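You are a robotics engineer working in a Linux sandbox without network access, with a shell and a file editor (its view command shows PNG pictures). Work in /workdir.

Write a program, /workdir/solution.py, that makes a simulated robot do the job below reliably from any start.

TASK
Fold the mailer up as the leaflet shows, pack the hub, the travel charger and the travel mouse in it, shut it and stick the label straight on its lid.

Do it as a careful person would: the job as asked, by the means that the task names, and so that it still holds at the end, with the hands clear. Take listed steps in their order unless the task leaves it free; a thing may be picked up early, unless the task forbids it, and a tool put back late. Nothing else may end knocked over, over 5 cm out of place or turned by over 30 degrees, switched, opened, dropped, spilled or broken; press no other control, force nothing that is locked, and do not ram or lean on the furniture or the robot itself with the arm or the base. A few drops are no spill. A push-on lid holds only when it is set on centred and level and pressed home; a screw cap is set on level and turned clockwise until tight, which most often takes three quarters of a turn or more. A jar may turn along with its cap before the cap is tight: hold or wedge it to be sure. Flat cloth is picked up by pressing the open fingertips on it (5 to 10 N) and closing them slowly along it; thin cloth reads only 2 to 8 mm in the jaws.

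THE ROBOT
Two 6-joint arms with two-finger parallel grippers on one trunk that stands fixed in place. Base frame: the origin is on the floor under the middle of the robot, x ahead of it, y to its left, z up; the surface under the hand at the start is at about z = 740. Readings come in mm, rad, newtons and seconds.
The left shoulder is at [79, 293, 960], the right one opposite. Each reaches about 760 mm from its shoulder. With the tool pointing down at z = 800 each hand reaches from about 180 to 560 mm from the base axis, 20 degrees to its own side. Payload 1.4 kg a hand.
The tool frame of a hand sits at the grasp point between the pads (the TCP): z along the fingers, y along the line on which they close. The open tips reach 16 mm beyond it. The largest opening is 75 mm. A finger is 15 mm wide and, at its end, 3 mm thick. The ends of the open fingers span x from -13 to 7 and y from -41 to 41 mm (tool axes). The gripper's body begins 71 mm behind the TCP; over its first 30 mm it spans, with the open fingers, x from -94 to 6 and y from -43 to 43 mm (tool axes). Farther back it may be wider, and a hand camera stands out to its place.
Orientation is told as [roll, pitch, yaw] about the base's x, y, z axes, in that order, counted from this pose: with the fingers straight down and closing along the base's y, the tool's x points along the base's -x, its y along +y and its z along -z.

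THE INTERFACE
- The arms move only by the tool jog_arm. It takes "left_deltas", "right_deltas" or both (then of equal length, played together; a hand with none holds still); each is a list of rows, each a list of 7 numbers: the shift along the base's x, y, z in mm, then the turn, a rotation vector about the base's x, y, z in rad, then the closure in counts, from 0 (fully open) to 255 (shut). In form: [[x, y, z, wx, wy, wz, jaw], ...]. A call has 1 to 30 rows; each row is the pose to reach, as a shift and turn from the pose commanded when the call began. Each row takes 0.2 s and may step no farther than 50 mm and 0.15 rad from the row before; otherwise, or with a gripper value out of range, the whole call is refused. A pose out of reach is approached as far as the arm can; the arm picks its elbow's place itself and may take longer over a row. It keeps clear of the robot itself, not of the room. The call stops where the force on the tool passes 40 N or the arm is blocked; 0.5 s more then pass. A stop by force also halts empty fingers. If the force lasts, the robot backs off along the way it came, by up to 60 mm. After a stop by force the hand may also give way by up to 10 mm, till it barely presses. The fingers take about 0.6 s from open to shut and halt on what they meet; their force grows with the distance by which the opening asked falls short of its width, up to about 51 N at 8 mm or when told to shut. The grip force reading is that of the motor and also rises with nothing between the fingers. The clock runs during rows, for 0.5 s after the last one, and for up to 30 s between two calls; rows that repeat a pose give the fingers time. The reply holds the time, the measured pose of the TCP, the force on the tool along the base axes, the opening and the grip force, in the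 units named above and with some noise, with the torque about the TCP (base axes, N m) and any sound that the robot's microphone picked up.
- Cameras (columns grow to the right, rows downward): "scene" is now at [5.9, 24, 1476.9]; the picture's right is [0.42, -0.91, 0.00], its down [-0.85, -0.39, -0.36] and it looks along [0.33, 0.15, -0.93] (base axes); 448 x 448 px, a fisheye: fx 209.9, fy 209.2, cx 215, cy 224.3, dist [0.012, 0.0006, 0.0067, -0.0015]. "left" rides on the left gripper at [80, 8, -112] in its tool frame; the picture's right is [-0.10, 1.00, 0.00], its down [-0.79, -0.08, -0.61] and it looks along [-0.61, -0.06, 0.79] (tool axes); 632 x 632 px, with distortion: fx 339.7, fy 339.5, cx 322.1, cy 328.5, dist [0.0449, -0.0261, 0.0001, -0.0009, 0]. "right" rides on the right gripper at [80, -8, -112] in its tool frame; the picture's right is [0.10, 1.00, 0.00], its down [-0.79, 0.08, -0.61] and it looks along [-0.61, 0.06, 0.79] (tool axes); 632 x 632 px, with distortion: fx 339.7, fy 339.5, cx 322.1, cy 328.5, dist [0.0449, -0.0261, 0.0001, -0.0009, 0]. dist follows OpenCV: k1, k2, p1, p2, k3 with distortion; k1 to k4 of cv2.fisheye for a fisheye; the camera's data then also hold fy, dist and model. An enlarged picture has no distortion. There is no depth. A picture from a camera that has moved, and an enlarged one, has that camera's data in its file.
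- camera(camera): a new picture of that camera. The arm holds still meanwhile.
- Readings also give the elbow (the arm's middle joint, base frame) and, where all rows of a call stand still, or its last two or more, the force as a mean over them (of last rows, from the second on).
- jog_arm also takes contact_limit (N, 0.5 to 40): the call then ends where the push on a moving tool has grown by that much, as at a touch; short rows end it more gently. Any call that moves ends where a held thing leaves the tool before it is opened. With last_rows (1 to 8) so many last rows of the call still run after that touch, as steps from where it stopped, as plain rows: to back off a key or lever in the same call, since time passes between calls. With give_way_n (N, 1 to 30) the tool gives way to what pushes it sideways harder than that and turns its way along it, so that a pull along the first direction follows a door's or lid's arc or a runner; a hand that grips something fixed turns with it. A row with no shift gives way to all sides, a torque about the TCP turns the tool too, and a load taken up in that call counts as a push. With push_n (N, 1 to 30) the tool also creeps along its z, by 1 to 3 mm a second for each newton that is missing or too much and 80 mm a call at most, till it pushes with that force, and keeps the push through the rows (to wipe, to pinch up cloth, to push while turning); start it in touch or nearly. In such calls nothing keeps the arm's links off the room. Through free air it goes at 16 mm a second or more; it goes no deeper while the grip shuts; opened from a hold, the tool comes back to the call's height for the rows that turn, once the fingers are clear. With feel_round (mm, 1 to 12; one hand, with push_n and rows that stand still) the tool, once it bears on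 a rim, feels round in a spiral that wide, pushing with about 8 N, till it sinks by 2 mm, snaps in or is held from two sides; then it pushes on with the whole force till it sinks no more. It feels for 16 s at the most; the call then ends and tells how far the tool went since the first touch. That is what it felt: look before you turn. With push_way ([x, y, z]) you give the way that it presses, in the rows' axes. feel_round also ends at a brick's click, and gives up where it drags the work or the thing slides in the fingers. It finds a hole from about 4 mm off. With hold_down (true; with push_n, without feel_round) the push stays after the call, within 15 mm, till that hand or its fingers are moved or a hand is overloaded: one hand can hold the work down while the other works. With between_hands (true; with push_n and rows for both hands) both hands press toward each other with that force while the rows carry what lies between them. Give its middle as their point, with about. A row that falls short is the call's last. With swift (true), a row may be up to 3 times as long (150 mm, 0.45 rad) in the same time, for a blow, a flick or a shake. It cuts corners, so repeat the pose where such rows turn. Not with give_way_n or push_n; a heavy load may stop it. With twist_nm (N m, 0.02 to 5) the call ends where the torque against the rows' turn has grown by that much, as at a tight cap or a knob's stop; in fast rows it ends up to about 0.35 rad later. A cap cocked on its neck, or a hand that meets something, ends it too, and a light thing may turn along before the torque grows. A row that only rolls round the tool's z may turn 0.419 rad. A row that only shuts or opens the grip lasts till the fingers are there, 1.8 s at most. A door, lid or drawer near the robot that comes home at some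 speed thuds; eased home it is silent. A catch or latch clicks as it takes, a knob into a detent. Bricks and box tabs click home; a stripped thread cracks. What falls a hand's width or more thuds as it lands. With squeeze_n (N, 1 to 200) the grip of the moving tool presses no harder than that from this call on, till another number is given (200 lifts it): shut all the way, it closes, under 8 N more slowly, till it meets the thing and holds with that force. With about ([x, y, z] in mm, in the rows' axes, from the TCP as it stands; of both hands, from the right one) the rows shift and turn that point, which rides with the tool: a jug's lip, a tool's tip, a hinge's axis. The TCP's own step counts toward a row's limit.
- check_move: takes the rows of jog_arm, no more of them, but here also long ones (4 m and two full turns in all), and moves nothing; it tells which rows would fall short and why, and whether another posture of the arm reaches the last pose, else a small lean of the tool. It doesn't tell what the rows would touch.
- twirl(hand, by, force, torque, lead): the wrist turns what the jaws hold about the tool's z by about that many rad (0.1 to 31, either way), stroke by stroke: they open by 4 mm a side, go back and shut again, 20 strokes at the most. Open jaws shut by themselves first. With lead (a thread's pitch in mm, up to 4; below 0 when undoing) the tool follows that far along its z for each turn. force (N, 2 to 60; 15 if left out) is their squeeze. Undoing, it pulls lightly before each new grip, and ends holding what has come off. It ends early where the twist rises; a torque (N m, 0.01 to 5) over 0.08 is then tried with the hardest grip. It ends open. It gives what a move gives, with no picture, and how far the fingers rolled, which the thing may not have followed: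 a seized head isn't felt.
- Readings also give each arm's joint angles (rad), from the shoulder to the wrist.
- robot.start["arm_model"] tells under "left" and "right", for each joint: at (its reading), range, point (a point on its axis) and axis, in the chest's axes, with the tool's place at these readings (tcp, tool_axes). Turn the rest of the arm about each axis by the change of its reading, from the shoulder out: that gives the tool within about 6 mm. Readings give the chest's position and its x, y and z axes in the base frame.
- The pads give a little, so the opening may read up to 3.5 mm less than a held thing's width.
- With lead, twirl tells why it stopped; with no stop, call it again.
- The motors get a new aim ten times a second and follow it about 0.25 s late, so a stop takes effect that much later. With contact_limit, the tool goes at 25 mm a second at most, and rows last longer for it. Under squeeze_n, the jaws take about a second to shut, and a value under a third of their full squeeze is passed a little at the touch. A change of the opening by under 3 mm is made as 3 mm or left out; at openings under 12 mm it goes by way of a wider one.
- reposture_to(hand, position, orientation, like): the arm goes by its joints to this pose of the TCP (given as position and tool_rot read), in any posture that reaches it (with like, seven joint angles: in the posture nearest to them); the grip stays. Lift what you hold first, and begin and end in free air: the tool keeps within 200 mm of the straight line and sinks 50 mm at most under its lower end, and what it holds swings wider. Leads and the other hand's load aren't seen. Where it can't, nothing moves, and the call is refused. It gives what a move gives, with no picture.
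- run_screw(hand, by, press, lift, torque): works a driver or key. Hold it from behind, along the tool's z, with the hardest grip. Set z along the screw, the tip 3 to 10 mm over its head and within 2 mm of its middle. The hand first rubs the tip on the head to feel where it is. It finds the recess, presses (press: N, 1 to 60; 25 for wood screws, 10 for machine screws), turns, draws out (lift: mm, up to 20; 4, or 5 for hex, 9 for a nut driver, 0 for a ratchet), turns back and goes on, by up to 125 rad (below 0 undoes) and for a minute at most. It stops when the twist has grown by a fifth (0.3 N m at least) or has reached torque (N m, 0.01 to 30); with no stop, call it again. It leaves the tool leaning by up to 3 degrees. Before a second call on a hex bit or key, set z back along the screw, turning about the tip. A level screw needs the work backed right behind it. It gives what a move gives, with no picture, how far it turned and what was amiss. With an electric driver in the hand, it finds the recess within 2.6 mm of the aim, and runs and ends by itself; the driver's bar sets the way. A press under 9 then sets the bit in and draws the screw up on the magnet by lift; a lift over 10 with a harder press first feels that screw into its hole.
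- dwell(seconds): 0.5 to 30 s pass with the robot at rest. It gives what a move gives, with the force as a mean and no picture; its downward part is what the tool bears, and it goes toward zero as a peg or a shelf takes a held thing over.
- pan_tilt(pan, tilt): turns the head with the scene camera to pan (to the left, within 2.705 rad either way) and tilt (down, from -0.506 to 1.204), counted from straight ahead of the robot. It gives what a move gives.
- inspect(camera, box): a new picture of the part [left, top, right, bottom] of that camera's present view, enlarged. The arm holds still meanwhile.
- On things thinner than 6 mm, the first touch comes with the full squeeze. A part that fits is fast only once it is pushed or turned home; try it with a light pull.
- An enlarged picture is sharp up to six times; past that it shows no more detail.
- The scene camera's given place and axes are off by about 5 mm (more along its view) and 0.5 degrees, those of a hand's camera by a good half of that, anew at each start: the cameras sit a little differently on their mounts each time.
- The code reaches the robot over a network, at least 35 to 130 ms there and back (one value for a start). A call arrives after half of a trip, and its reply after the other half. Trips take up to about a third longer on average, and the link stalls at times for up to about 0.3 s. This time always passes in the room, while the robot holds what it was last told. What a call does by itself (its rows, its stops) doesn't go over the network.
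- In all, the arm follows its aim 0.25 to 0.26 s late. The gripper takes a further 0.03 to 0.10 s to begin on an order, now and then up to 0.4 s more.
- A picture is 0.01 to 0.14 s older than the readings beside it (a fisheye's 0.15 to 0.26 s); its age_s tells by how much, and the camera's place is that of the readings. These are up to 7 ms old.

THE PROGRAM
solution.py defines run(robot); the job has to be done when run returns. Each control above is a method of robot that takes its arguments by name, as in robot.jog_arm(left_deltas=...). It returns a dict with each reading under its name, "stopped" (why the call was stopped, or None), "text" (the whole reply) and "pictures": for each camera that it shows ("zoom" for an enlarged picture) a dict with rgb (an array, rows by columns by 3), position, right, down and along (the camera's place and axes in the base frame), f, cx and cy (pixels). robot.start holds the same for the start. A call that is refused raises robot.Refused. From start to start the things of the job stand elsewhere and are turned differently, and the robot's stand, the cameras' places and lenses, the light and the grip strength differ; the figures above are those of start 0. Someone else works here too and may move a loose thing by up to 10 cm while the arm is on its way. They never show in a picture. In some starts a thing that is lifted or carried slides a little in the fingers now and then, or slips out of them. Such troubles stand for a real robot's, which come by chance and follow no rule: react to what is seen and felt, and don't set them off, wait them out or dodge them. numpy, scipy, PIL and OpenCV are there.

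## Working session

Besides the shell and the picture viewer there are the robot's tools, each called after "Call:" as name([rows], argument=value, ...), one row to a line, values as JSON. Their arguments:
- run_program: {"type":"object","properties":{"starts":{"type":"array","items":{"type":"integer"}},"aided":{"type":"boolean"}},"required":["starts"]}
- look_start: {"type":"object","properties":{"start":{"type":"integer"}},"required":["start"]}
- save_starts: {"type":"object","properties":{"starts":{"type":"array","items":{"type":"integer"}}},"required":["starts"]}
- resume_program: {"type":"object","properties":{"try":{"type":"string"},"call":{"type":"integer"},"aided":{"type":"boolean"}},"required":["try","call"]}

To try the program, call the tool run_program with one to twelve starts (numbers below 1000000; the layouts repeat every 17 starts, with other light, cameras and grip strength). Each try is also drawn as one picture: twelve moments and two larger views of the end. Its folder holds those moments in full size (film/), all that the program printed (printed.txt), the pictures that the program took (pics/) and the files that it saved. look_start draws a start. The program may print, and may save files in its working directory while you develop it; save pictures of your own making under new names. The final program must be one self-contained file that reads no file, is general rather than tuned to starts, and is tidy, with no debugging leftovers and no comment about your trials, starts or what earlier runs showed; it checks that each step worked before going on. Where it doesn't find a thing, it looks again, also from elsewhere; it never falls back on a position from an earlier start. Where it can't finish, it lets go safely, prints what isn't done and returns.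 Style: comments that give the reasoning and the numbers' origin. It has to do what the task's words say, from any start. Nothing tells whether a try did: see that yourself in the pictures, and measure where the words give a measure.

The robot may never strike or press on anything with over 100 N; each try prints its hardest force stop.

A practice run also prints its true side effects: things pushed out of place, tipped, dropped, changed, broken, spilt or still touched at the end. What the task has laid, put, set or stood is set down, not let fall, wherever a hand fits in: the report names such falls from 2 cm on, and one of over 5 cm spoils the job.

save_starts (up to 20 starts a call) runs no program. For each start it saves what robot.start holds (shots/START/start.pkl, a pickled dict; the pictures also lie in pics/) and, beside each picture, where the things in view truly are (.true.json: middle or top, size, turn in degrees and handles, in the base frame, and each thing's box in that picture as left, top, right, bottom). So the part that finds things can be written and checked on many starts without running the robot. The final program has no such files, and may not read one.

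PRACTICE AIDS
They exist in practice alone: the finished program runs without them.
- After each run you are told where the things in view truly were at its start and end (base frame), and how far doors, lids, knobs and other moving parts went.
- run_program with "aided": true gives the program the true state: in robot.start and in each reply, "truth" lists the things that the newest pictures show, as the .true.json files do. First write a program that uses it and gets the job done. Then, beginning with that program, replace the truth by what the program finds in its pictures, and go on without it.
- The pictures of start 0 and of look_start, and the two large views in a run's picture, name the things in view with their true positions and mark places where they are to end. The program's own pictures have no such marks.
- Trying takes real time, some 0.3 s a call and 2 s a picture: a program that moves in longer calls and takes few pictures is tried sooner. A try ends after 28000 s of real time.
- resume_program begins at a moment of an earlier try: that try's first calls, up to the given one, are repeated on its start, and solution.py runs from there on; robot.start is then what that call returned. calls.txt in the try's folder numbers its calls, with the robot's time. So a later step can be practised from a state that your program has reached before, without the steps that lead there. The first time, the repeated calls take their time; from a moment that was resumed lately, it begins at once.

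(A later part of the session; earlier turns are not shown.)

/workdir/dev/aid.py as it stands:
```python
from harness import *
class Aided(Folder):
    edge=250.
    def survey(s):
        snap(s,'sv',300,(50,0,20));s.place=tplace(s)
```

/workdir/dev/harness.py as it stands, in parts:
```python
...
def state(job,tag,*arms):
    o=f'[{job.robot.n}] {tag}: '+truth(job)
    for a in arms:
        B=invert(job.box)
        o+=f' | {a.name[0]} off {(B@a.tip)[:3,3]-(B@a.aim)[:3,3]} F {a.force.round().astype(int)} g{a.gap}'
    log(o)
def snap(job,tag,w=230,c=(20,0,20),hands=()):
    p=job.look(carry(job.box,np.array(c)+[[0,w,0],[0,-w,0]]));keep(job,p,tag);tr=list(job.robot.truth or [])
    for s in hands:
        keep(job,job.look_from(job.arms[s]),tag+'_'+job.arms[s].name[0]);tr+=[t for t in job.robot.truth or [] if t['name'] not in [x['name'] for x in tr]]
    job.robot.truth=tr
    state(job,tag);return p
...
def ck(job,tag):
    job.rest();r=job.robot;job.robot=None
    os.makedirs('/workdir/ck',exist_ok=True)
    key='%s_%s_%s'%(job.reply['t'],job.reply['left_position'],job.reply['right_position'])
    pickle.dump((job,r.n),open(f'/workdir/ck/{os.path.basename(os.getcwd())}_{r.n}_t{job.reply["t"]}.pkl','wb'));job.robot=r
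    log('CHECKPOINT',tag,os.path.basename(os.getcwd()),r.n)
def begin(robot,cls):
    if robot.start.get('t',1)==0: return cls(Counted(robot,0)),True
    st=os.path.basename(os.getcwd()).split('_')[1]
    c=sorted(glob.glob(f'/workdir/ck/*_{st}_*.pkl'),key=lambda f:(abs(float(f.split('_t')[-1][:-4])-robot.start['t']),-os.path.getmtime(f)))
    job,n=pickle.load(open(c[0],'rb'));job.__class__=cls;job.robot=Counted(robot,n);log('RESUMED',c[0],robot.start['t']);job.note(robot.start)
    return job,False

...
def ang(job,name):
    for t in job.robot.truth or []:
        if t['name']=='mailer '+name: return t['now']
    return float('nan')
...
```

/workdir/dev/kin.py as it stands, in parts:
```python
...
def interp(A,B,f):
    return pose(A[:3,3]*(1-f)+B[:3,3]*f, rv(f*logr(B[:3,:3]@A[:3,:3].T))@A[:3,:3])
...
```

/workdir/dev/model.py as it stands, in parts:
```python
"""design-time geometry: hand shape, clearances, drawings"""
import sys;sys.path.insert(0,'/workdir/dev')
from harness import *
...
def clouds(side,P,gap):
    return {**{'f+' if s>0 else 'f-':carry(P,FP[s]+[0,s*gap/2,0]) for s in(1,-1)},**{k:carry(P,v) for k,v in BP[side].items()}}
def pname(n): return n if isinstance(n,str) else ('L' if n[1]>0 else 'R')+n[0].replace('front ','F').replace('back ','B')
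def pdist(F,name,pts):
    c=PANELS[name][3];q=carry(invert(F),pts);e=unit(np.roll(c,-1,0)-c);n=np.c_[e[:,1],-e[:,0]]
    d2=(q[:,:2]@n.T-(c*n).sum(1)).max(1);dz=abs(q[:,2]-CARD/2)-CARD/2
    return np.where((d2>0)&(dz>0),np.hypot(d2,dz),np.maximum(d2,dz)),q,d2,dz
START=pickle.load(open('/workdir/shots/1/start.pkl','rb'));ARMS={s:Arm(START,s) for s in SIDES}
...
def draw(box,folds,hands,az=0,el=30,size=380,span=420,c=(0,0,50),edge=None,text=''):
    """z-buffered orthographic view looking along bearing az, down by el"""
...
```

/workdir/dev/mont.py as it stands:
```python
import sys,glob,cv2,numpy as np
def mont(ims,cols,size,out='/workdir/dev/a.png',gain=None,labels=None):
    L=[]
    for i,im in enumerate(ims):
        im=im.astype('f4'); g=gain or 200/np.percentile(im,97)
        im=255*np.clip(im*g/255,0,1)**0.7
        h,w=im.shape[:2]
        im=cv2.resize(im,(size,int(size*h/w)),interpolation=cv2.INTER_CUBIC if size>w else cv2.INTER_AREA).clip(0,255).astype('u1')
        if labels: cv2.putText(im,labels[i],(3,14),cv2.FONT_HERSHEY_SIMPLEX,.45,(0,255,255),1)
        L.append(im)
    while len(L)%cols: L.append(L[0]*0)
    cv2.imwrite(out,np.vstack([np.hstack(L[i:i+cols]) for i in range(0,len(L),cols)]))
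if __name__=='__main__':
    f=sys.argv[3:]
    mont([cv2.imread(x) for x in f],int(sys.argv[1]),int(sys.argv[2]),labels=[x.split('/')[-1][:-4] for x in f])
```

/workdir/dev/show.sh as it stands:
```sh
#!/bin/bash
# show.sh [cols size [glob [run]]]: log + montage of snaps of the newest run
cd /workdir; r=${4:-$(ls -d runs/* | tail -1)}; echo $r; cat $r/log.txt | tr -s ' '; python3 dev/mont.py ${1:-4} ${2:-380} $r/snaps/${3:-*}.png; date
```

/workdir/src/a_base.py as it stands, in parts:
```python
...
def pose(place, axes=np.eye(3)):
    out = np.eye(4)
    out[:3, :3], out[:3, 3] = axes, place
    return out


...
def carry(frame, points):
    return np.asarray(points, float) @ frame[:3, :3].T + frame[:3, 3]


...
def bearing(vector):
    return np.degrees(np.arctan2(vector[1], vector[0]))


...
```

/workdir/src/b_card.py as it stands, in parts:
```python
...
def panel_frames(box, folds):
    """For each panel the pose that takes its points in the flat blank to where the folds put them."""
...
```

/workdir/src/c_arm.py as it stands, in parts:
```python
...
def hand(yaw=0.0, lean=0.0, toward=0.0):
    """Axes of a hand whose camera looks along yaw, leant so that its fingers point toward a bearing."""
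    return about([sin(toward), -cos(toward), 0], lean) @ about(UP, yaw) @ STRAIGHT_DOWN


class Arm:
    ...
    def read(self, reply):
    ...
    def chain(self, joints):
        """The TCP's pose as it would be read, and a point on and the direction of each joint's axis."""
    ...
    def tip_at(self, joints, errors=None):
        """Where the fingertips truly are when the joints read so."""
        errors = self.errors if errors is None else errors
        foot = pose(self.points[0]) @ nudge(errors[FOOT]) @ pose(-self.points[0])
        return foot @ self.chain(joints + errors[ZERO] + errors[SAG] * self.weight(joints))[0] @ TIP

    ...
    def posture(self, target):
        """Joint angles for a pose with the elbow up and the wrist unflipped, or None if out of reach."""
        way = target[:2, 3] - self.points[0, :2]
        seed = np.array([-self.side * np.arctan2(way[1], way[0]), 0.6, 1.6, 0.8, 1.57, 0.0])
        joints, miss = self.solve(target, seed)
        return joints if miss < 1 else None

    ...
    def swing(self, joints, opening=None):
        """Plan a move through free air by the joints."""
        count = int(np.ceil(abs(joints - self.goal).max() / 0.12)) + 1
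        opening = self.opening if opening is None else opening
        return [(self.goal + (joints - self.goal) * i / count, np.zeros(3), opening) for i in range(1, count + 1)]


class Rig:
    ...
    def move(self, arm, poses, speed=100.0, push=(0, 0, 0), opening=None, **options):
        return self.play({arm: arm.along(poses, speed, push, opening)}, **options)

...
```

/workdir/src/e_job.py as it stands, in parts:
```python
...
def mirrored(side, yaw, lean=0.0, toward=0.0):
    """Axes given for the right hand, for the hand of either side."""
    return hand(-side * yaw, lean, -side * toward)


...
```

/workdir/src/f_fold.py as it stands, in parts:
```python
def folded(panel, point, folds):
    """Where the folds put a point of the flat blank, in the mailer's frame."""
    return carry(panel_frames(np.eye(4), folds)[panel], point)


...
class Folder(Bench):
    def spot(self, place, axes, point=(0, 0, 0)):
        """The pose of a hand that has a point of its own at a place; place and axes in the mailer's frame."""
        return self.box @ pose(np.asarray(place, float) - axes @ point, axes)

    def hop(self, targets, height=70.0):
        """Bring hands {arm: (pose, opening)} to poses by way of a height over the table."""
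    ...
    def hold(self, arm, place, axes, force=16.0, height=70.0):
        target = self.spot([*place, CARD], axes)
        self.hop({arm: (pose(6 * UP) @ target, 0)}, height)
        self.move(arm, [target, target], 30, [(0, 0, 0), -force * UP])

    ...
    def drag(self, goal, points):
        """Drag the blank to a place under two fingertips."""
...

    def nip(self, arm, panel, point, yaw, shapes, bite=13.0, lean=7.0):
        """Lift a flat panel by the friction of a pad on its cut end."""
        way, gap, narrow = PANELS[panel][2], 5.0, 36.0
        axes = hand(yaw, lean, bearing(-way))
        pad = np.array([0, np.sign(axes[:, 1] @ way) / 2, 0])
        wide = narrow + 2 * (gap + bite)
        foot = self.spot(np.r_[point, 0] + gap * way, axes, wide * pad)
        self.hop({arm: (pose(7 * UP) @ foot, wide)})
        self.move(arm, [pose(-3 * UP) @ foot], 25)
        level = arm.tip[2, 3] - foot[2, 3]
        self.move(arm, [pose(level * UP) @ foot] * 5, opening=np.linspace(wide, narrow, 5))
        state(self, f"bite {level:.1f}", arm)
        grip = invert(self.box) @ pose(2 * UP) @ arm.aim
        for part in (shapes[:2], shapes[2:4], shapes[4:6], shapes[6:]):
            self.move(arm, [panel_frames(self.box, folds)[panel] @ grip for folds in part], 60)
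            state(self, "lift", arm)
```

View /workdir/runs/030_start1/film.png

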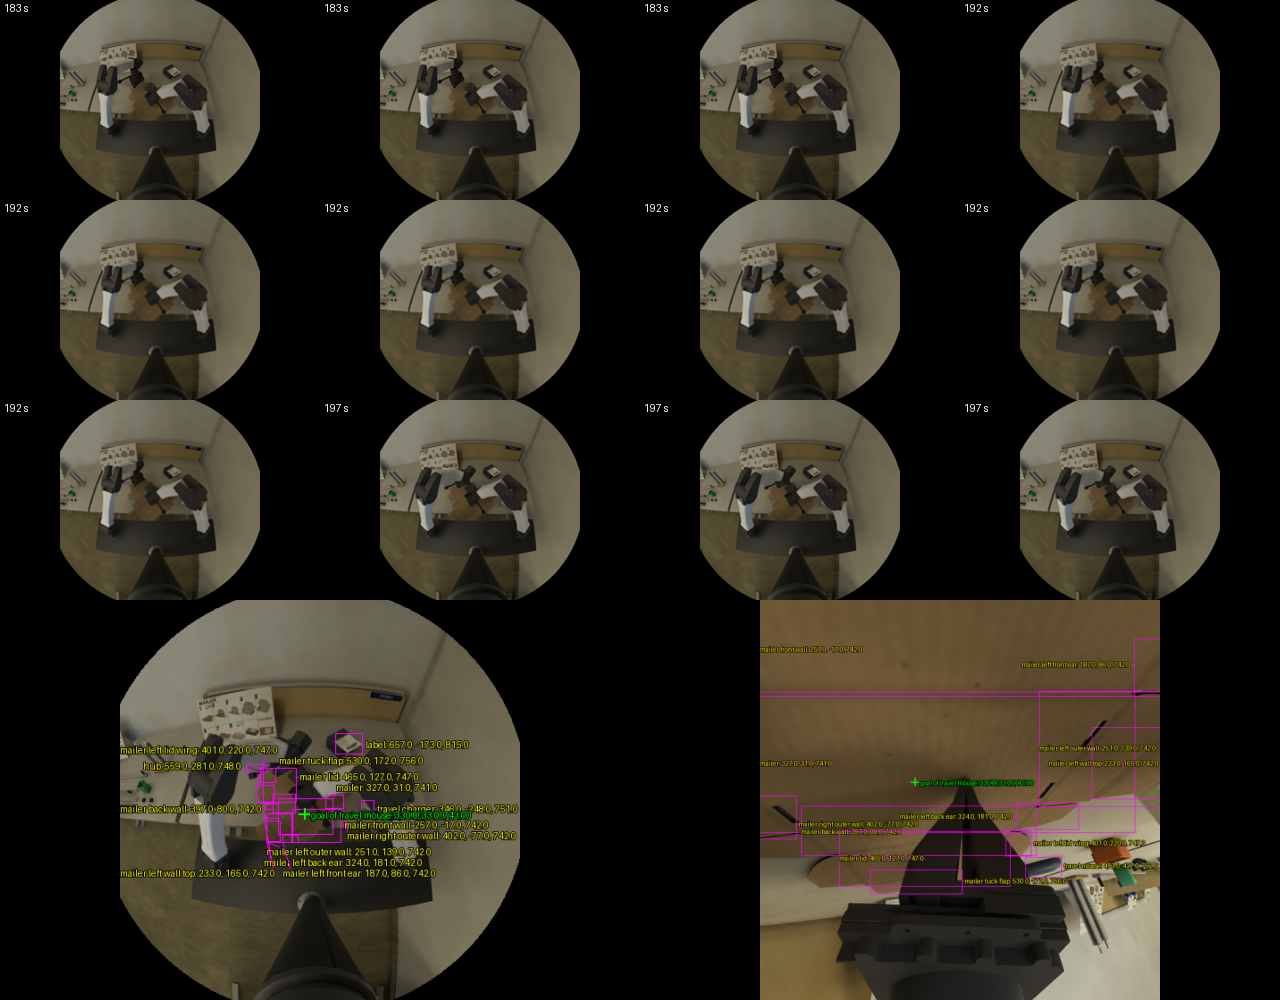

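```bash
cd /workdir && cat > dev/dry.py <<'E'
"""kinematic dry run of the job code with clearance checks"""
import harness
from model import *
def links(side,q):
    p=ARMS[side].chain(q)[1]
    return np.array([*np.linspace(p[2],p[3],7),(p[3]+p[4])/2,p[4]]),np.array([36]*6+[42,40,42.])
def arm_gap(qs,gaps):
    C={s:np.vstack([v[::3] for v in clouds(s,ARMS[s].tip_at(qs[s]),gaps[s]).values()]) for s in SIDES};S={s:links(s,qs[s]) for s in SIDES}
    T={s:cKDTree(C[s]) for s in SIDES}
    d=[T[1].query(C[-1])[0].min()]+[(T[-s].query(S[s][0])[0]-S[s][1]).min() for s in SIDES]
    d.append((np.linalg.norm(S[1][0][:,None]-S[-1][0],axis=-1)-S[1][1][:,None]-S[-1][1]).min())
    return min(d)
def make(cls):
    class Dry(cls):
        edge=250.
        def __init__(s,place,folds={}):
            class R: start=START;n=0;truth=[]
            cls.__init__(s,R());s.place=np.array(place,float);s.folds=dict(folds);s.steps=[]
            for a in s.arms.values(): a.joints=a.goal=a.posture(pose([330,a.side*200,900],hand()))
        def play(s,plans,**o):
            for i in range(max(map(len,plans.values()))):
                for a,p in plans.items(): a.goal,a.push,a.opening=p[min(i,len(p)-1)];a.joints=a.goal;a.gap=a.opening
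                s.steps.append(({k:a.goal for k,a in s.arms.items()},{k:a.opening for k,a in s.arms.items()},s.box,dict(s.folds)))
            return 'click'
        def settle(s,*a):pass
        def rest(s,*a):pass
        def survey(s,*a,**k):pass
        def deflection(s,*a): return 10.
        def report(s,tag,skip=(),lim=3):
            m={}
            def put(k,v,i):
                if v<m.get(k,(1e9,))[0]: m[k]=(v,i)
            last={}
            for i,(qs,gaps,box,folds) in enumerate(s.steps):
                put('ARMS',arm_gap(qs,gaps)-40,i);fr=panel_frames(box,folds)
                for k in SIDES:
                    if last.get(k) is qs[k]: continue
                    last[k]=qs[k];t='L' if k>0 else 'R'
                    mm=np.minimum(qs[k]-ARMS[k].low,ARMS[k].high-qs[k]);put(f'{t}j{mm.argmin()+1}',np.degrees(mm.min())-8,i)
                    w=ARMS[k].chain(qs[k])[1];put(t+'reach',515-np.linalg.norm(w[3]-w[1])-20,i)
                    p=np.vstack(list(clouds(k,ARMS[k].tip_at(qs[k]),gaps[k]).values()))
                    put(t+'PLATE',np.maximum(p[:,0]-158,np.maximum(p[:,2]-855,790-p[:,2])).min()-25,i)
                    put(t+'/table',p[:,2].min()-TABLE_Z,i)
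                    for n,F in fr.items():
                        if n not in skip and carry(F,np.r_[PANELS[n][3].mean(0),0])[2]>TABLE_Z+3:
                            d,_,d2,_=pdist(F,n,p);put(f'{t}/{pname(n)}',d.min() if d.min()>-1.2 else d2[d<0].min(),i)
            add={'ARMS':40,'PLATE':25,'reach':20}
            print(tag,f'({len(s.steps)} steps):',' '.join(f"{k}={v+add.get(k.lstrip('LR'),8 if k[1]=='j' else 0):.0f}@{i}" for k,(v,i) in m.items() if v<lim));s.old=s.steps;s.steps=[]
        def pic(s,i,folds=None,**kw):
            qs,gaps,box,f=s.old[i];return draw(box,{**f,**(folds or {})},{k:(ARMS[k].tip_at(qs[k]),gaps[k]) for k in SIDES},text=str(i),**kw)
    return Dry
harness.state=lambda *a:None
harness.snap=lambda *a,**k:None
E
python3 - <<'E'
s=open('/workdir/src/f_fold.py').read()
i=s.index('    def nip(')
s=s[:i]+'''    def deflection(self, arm, way):
        """How far a hand is pressed off its aim, along a direction of the mailer."""
        return (arm.tip - arm.aim)[:3, 3] @ self.box[:3, :3] @ way

    def nip(self, arm, panel, end, yaw, folds):
        """Bend a flat panel up to the folds by the friction of a pad on its cut end, and let it drop."""
        way, gap, bite, narrow = PANELS[panel][2], 5.0, 13.0, 36.0
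        axes = hand(yaw, 7, bearing(-way))
        pad = np.array([0, np.sign(axes[:, 1] @ way) / 2, 0])
        wide = narrow + 2 * (gap + bite)
        foot = self.spot(np.r_[end, 0] + gap * way, axes, wide * pad)
        self.hop({arm: (pose(7 * UP) @ foot, wide)})
        self.move(arm, [pose(-3 * UP) @ foot], 25)
        level = arm.tip[2, 3] - foot[2, 3]
        self.move(arm, [pose(level * UP) @ foot] * 5, opening=np.linspace(wide, narrow, 5))
        state(self, f"bite {level:.1f}", arm)
        tilt, path = sum(folds.values()), []
        for share in np.linspace(0, 1, 7)[1:]:
            bent = {name: share * angle for name, angle in folds.items()}
            path.append(self.spot(folded(panel, np.r_[end, 0] - bite * way, bent) + (level + 3) * UP,
                                  hand(yaw, 7 - share * (tilt - 9), bearing(-way)), narrow * pad))
        for part in (path[:2], path[2:4], path[4:]):
            self.move(arm, part, 70)
            state(self, "lift", arm)
        self.rest(3)
        state(self, "held", arm)
        self.move(arm, [arm.aim] * 3, opening=[wide] * 3)
        state(self, "dropped")

    def sweep(self, arm, flap, end, yaw, force):
        """Push a flap whose end is off the table over to its stop, and keep it there till the crease has set."""
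        _, crease, way, _ = PANELS[flap]
        end, pad = np.r_[end, 0], np.array([0, np.sign(hand(yaw)[:, 1] @ way) / 2, 0])
        axes = hand(yaw, 18, bearing(-way))
        path, openings, pushes = [self.spot(end + 4 * way + 2 * UP, axes, 50 * pad)], [50], [np.zeros(3)]
        self.move(arm, [self.spot(end + 6 * way + 30 * UP, axes, 60 * pad), path[0]], opening=[60, 50])
        for angle in (14, 30, 45, 60, 75, 90, 105, 120, 132, 142):
            edge, face = folded(flap, [end, end - 14 * way], {flap: angle})
            openings.append(np.interp(angle, [14, 75], [50, 22]))
            path.append(self.spot(edge + np.interp(angle, [14, 60], [10, 14]) * axes[:, 2] if angle < 72 else face,
                                  axes, openings[-1] * pad))
            pushes.append(force * (UP * cos(max(angle, 70)) - way * sin(max(angle, 70))))
        for part in (slice(1, 4), slice(4, 7), slice(7, None)):
            self.move(arm, path[part], 60, pushes[part], openings[part])
            state(self, "sweep", arm)
        self.rest(7)
        snap(self, "over")
        self.move(arm, [self.spot(folded(flap, end - 10 * way - 6 * UP, {flap: angle}), axes, opening * pad)
                        for angle, opening in [(120, 30), (95, 40), (70, 45)]], opening=[30, 40, 45])
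        self.move(arm, [arm.aim @ pose([0, 0, -30])])
        state(self, "free")
'''
open('/workdir/src/f_fold.py','w').write(s)
E
cat > /tmp/t.py <<'E'
import sys;sys.path.insert(0,'/workdir/dev')
from dry import *
D=make(Folder)
for hp,ha in [((150,-60),(0,30,60)),((150,-60),(-30,35,40)),((150,-50),(0,40,40)),((150,-40),(30,40,30))]:
    j=D((331,25,35));L,R=j.arms[1],j.arms[-1]
    try:
        j.hop({L:(j.spot([230,60,90],hand(-90,0,0)),30)});j.hold(R,hp,hand(*ha));j.report('hold')
        j.nip(L,'tuck',(273.9,55),-90,dict(tuck=42));j.report('nip')
        j.sweep(L,'tuck',(273.9,55),-90,4);j.report('sweep')
    except Stuck as e: print(e)
E
python3 /tmp/t.py
```

```text
the right hand can't reach [488.  62. 810.]
hold (27 steps): R/table=0@20
nip (26 steps): ARMS=29@23 Lreach=22@1 L/table=-3@5 R/table=0@0
the left hand can't reach [505. 214. 779.]
hold (27 steps): ARMS=27@18 R/table=-1@20
nip (26 steps): ARMS=17@23 Lreach=22@1 L/table=-3@5 R/table=-1@0
the left hand can't reach [505. 214. 779.]
hold (28 steps): ARMS=12@19 R/table=-1@21
nip (26 steps): ARMS=1@23 Lreach=22@1 L/table=-3@5 R/table=-1@0
the left hand can't reach [505. 214. 779.]
```

```bash
cd /workdir
cat > /tmp/t.py <<'E'
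import sys;sys.path.insert(0,'/workdir/dev')
from dry import *
D=make(Folder)
for pl in [(423,32,0),(350,0,0)]:
  for hp,ha in [((15,55),(0,35,-90)),((15,55),(20,35,-90)),((15,55),(-20,35,-100))]:
    j=D(pl);L,R=j.arms[1],j.arms[-1]
    try:
        j.hop({R:(j.spot([-100,-80,90],hand(90,0,0)),30)});j.hold(L,hp,hand(*ha));j.report('hold')
        j.nip(R,'front',(-113.4,-60),90,dict(front=42));j.report('nip')
        j.sweep(R,'front',(-113.4,-60),90,4);j.report('sweep')
    except Stuck as e: print(e)
E
python3 /tmp/t.py
```

```text
hold (27 steps): L/table=1@20
nip (26 steps): ARMS=33@23 L/table=1@0 Rj4=4@22 Rreach=22@22 R/table=-3@5
sweep (28 steps): ARMS=36@0 L/table=1@0 R/table=1@9
hold (27 steps): L/table=0@20
nip (26 steps): ARMS=33@23 L/table=0@0 Rj4=4@22 Rreach=22@22 R/table=-3@5
sweep (28 steps): ARMS=37@0 L/table=0@0 R/table=1@9
hold (27 steps): L/table=1@20
nip (26 steps): ARMS=34@23 L/table=1@0 Rj4=4@22 Rreach=22@22 R/table=-3@5
sweep (28 steps): ARMS=38@0 L/table=1@0 R/table=1@9
hold (26 steps): L/table=1@19
nip (26 steps): ARMS=33@23 L/table=1@0 R/table=-3@5
sweep (28 steps): ARMS=36@0 L/table=1@0 RPLATE=24@7 R/table=1@9
hold (26 steps): L/table=0@19
nip (26 steps): ARMS=33@23 L/table=0@0 R/table=-3@5
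sweep (28 steps): ARMS=37@0 L/table=0@0 RPLATE=24@7 R/table=1@9
hold (26 steps): L/table=1@19
nip (26 steps): ARMS=34@23 L/table=1@0 R/table=-3@5
sweep (28 steps): ARMS=38@0 L/table=1@0 RPLATE=24@7 R/table=1@9
```

```bash
cd /workdir && cat > solution.py <<'E'
import sys;sys.path.insert(0,'/workdir/dev')
from aid import *
@safe
def run(robot):
    j,fresh=begin(robot,Aided);L,R=j.arms[LEFT],j.arms[RIGHT]
    L.trim=np.zeros(3);R.trim=np.zeros(3)
    j.play({a:a.swing(a.posture(pose([400,a.side*130,850],mirrored(a.side,0,20,70)))) for a in (L,R)})
    j.drag(np.array([375,30,0.]),DRAG_POINTS)
    j.hop({R:(j.spot([-100,-120,90],hand(90,0,0)),30)});j.survey()
    j.hold(L,(15,62),hand(0,42,-90),20);j.survey();ck(j,'held')
    j.nip(R,'front',(-113.4,-65),90,dict(front=40));ck(j,'nipped')
    if ang(j,'front wall')>8:
        j.sweep(R,'front',(-113.4,-65),90,4);j.survey();ck(j,'front')
E
```

```text
(no output)
```

Call:
resume_program(try="008_start1", call=44, aided=true)

```text
start 1: the program ran to its end; ended at 111 s after 24 calls; force stops 0; side effects: kit box is still touched; picture: runs/031_start1/film.png
truly, at the start (base frame, mm): mailer middle [419.0, 37.0, 741.0], turned -91.0 degrees; hub middle [558.0, 265.0, 748.0], turned -106.0 degrees; mailer inside top [423.0, 37.0, 743.0], turned -91.0 degrees; travel charger middle [346.0, -248.0, 751.0], turned -26.0 degrees; travel mouse middle [473.0, 427.0, 752.0], turned -119.0 degrees; label middle [657.0, -173.0, 815.0], turned -52.0 degrees; mailer right front ear middle [333.0, -86.0, 741.0], turned to -0.0 degrees (shut 90.0, open 0.0); mailer right wall top middle [416.0, -127.0, 741.0], turned to 0.0 degrees (shut 90.0, open 0.0); mailer right outer wall middle [417.0, -95.0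, 741.0], turned to -0.0 degrees (shut 90.0, open 0.0); mailer right inner wall middle [416.0, -158.0, 741.0], turned to 0.0 degrees (shut 90.0, open 0.0); mailer left front ear middle [337.0, 163.0, 741.0], turned to -0.0 degrees (shut 90.0, open 0.0); mailer front wall middle [334.0, 39.0, 741.0], turned to 0.0 degrees (shut 90.0, open 0.0); mailer left outer wall middle [421.0, 169.0, 741.0], turned to -0.0 degrees (shut 90.0, open 0.0); mailer left wall top middle [421.0, 201.0, 741.0], turned to 0.0 degrees (shut 90.0, open 0.0); mailer left inner wall middle [421.0, 232.0, 741.0], turned to 0.0 degrees (shut 90.0, open 0.0); mailer right back ear middle [500.0, -89.0, 741.0], turned to 0.0 degrees (shut 90.0, open 0.0)
truly, at the end (base frame, mm): mailer middle [391.0, 36.0, 741.0], turned -88.0 degrees; hub middle [558.0, 265.0, 748.0], turned -106.0 degrees; mailer inside top [395.0, 36.0, 743.0], turned -88.0 degrees; travel charger middle [346.0, -248.0, 751.0], turned -26.0 degrees; travel mouse middle [473.0, 427.0, 752.0], turned -119.0 degrees; label middle [657.0, -173.0, 815.0], turned -52.0 degrees; mailer left outer wall middle [387.0, 168.0, 742.0], turned to 0.0 degrees (shut 90.0, open 0.0); mailer right front ear middle [312.0, -91.0, 742.0], turned to 0.0 degrees (shut 90.0, open 0.0); mailer front wall middle [307.0, 33.0, 742.0], turned to 1.2 degrees (shut 90.0, open 0.0); mailer left back ear middle [471.0, 164.0, 742.0], turned to 0.0 degrees (shut 90.0, open 0.0); mailer left wall top middle [386.0, 200.0, 742.0], turned to -0.1 degrees (shut 90.0, open 0.0); mailer right outer wall middle [396.0, -96.0, 742.0], turned to 0.0 degrees (shut 90.0, open 0.0); mailer back wall middle [476.0, 39.0, 742.0], turned to 0.0 degrees (shut 90.0,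 open 0.0); mailer left front ear middle [304.0, 158.0, 742.0], turned to 0.0 degrees (shut 90.0, open 0.0); mailer left inner wall middle [385.0, 231.0, 742.0], turned to 0.1 degrees (shut 90.0, open 0.0); mailer right wall top middle [397.0, -128.0, 742.0], turned to -0.1 degrees (shut 90.0, open 0.0)
truly, parts that move: mailer right front ear turns from 90 (shut) to 0 (open) degrees: -0 at the start, -0 to -0 on the way, 0 at the end; mailer right wall top turns from 90 (shut) to 0 (open) degrees: 0 at the start, -0.1 to 0 on the way, -0.1 at the end; mailer right outer wall turns from 90 (shut) to 0 (open) degrees: -0 at the start, -0 to -0 on the way, 0 at the end; mailer right inner wall turns from 90 (shut) to 0 (open) degrees: 0 at the start, 0 to 0.1 on the way, 0.1 at the end; mailer left front ear turns from 90 (shut) to 0 (open) degrees: -0 at the start, -0 to -0 on the way, 0 at the end; mailer front wall turns from 90 (shut) to 0 (open) degrees: 0 at the start, 0 to 1.2 on the way, 1.2 at the end; mailer left outer wall turns from 90 (shut) to 0 (open) degrees: -0 at the start, -0 to -0 on the way, 0 at the end; mailer left wall top turns from 90 (shut) to 0 (open) degrees: 0 at the start, -0.1 to 0 on the way, -0.1 at the end
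```

```bash
cd /workdir && dev/show.sh 4 380
```

```text
runs/031_start1
RESUMED /workdir/ck/008_start1_44_t72.7.pkl 72.7
[49] dragged: box 389,37,742 h1 | l off [ 9.7 0.8 -0.9] F [6 0 8] g0.0 | r off [10.6 1.2 -1.2] F [ 6 0 10] g0.0
[53] sv: box 389,37,742 h1
[58] sv: box 389,37,741 h1
CHECKPOINT held 031_start1 59
[62] bite -2.2: box 391,36,741 h2 | r off [-6.9 -4.1 -1.9] F [-2 -1 1] g35.6
[63] lift: box 391,36,741 h2 F=1 | r off [0.9 0.6 0.6] F [-2 -2 2] g35.6
[64] lift: box 391,36,741 h2 F=1 | r off [1.6 0.9 0.2] F [-2 -3 1] g35.6
[65] lift: box 391,36,741 h2 F=1 | r off [ 1.9 -0.1 -0.1] F [-4 -3 0] g35.6
[66] held: box 391,36,741 h2 F=1 | r off [ 2. 0.1 -0.2] F [-3 -2 1] g35.6
[67] dropped: box 391,36,741 h2 F=1
CHECKPOINT nipped 031_start1 68
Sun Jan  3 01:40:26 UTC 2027
```

```bash
cd /workdir && ls -la . src dev && wc -l src/*.py dev/*.py
```

```text
.:
total 48
drwxr-xr-x  9 agent agent 4096 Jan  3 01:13 .
drwxr-xr-x 22 root  root  4096 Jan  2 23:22 ..
drwxr-xr-x  2 agent agent 4096 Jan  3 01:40 ck
drwxr-xr-x  3 agent agent 4096 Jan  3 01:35 dev
drwxr-xr-x  2 agent agent 4096 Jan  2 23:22 pics
drwxr-xr-x 32 agent agent 4096 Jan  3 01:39 runs
drwxr-xr-x 36 agent agent 4096 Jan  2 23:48 shots
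-rw-r--r--  1 agent agent  636 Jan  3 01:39 solution.py
drwxr-xr-x  2 agent agent 4096 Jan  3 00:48 src
drwxr-xr-x  3 agent agent 4096 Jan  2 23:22 start0

dev:
total 9988
drwxr-xr-x 3 agent agent    4096 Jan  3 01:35 .
drwxr-xr-x 9 agent agent    4096 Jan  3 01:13 ..
drwxr-xr-x 2 agent agent    4096 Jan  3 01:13 __pycache__
-rw-r--r-- 1 agent agent  382185 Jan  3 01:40 a.png
-rw-r--r-- 1 agent agent     129 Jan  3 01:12 aid.py
-rw-r--r-- 1 agent agent 1769782 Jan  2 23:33 b.png
-rw-r--r-- 1 agent agent 7954602 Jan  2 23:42 cal.pkl
-rw-r--r-- 1 agent agent    3134 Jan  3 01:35 dry.py
-rw-r--r-- 1 agent agent     654 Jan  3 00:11 edge.py
-rw-r--r-- 1 agent agent     711 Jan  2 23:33 geo.py
-rw-r--r-- 1 agent agent    4334 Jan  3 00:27 harness.py
-rw-r--r-- 1 agent agent    4614 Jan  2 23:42 kin.py
-rw-r--r-- 1 agent agent    1788 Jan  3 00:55 lay.py
-rw-r--r-- 1 agent agent    6066 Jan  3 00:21 model.py
-rw-r--r-- 1 agent agent     807 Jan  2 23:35 mont.py
-rw-r--r-- 1 agent agent     543 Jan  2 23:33 rect.py
-rwxr-xr-x 1 agent agent     239 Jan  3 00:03 show.sh
-rw-r--r-- 1 agent agent     998 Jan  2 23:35 t1.py
-rw-r--r-- 1 agent agent    1107 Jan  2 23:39 t2.py
-rw-r--r-- 1 agent agent    2594 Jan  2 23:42 t3.py
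-rw-r--r-- 1 agent agent    1591 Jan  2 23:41 t4.py
-rw-r--r-- 1 agent agent     803 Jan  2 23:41 t5.py
-rw-r--r-- 1 agent agent    1162 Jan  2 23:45 t6.py
-rw-r--r-- 1 agent agent    1475 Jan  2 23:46 t7.py
-rw-r--r-- 1 agent agent    1176 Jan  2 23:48 t8.py
-rw-r--r-- 1 agent agent     712 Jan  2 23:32 tab.py
-rw-r--r-- 1 agent agent    3505 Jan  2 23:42 vis.py

src:
total 60
drwxr-xr-x 2 agent agent  4096 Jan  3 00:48 .
drwxr-xr-x 9 agent agent  4096 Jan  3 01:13 ..
-rw-r--r-- 1 agent agent  4267 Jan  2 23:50 a_base.py
-rw-r--r-- 1 agent agent  4185 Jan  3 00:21 b_card.py
-rw-r--r-- 1 agent agent 13108 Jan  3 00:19 c_arm.py
-rw-r--r-- 1 agent agent  7162 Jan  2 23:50 d_blank.py
-rw-r--r-- 1 agent agent  3646 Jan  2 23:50 e_job.py
-rw-r--r-- 1 agent agent  6015 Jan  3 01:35 f_fold.py
  129 src/a_base.py
   75 src/b_card.py
  241 src/c_arm.py
  129 src/d_blank.py
   82 src/e_job.py
  111 src/f_fold.py
    5 dev/aid.py
   53 dev/dry.py
   15 dev/edge.py
   13 dev/geo.py
   72 dev/harness.py
   88 dev/kin.py
   26 dev/lay.py
   87 dev/model.py
   15 dev/mont.py
   10 dev/rect.py
   20 dev/t1.py
   24 dev/t2.py
   42 dev/t3.py
   29 dev/t4.py
   16 dev/t5.py
   21 dev/t6.py
   17 dev/t7.py
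   24 dev/t8.py
   14 dev/tab.py
   56 dev/vis.py
 1414 total
```

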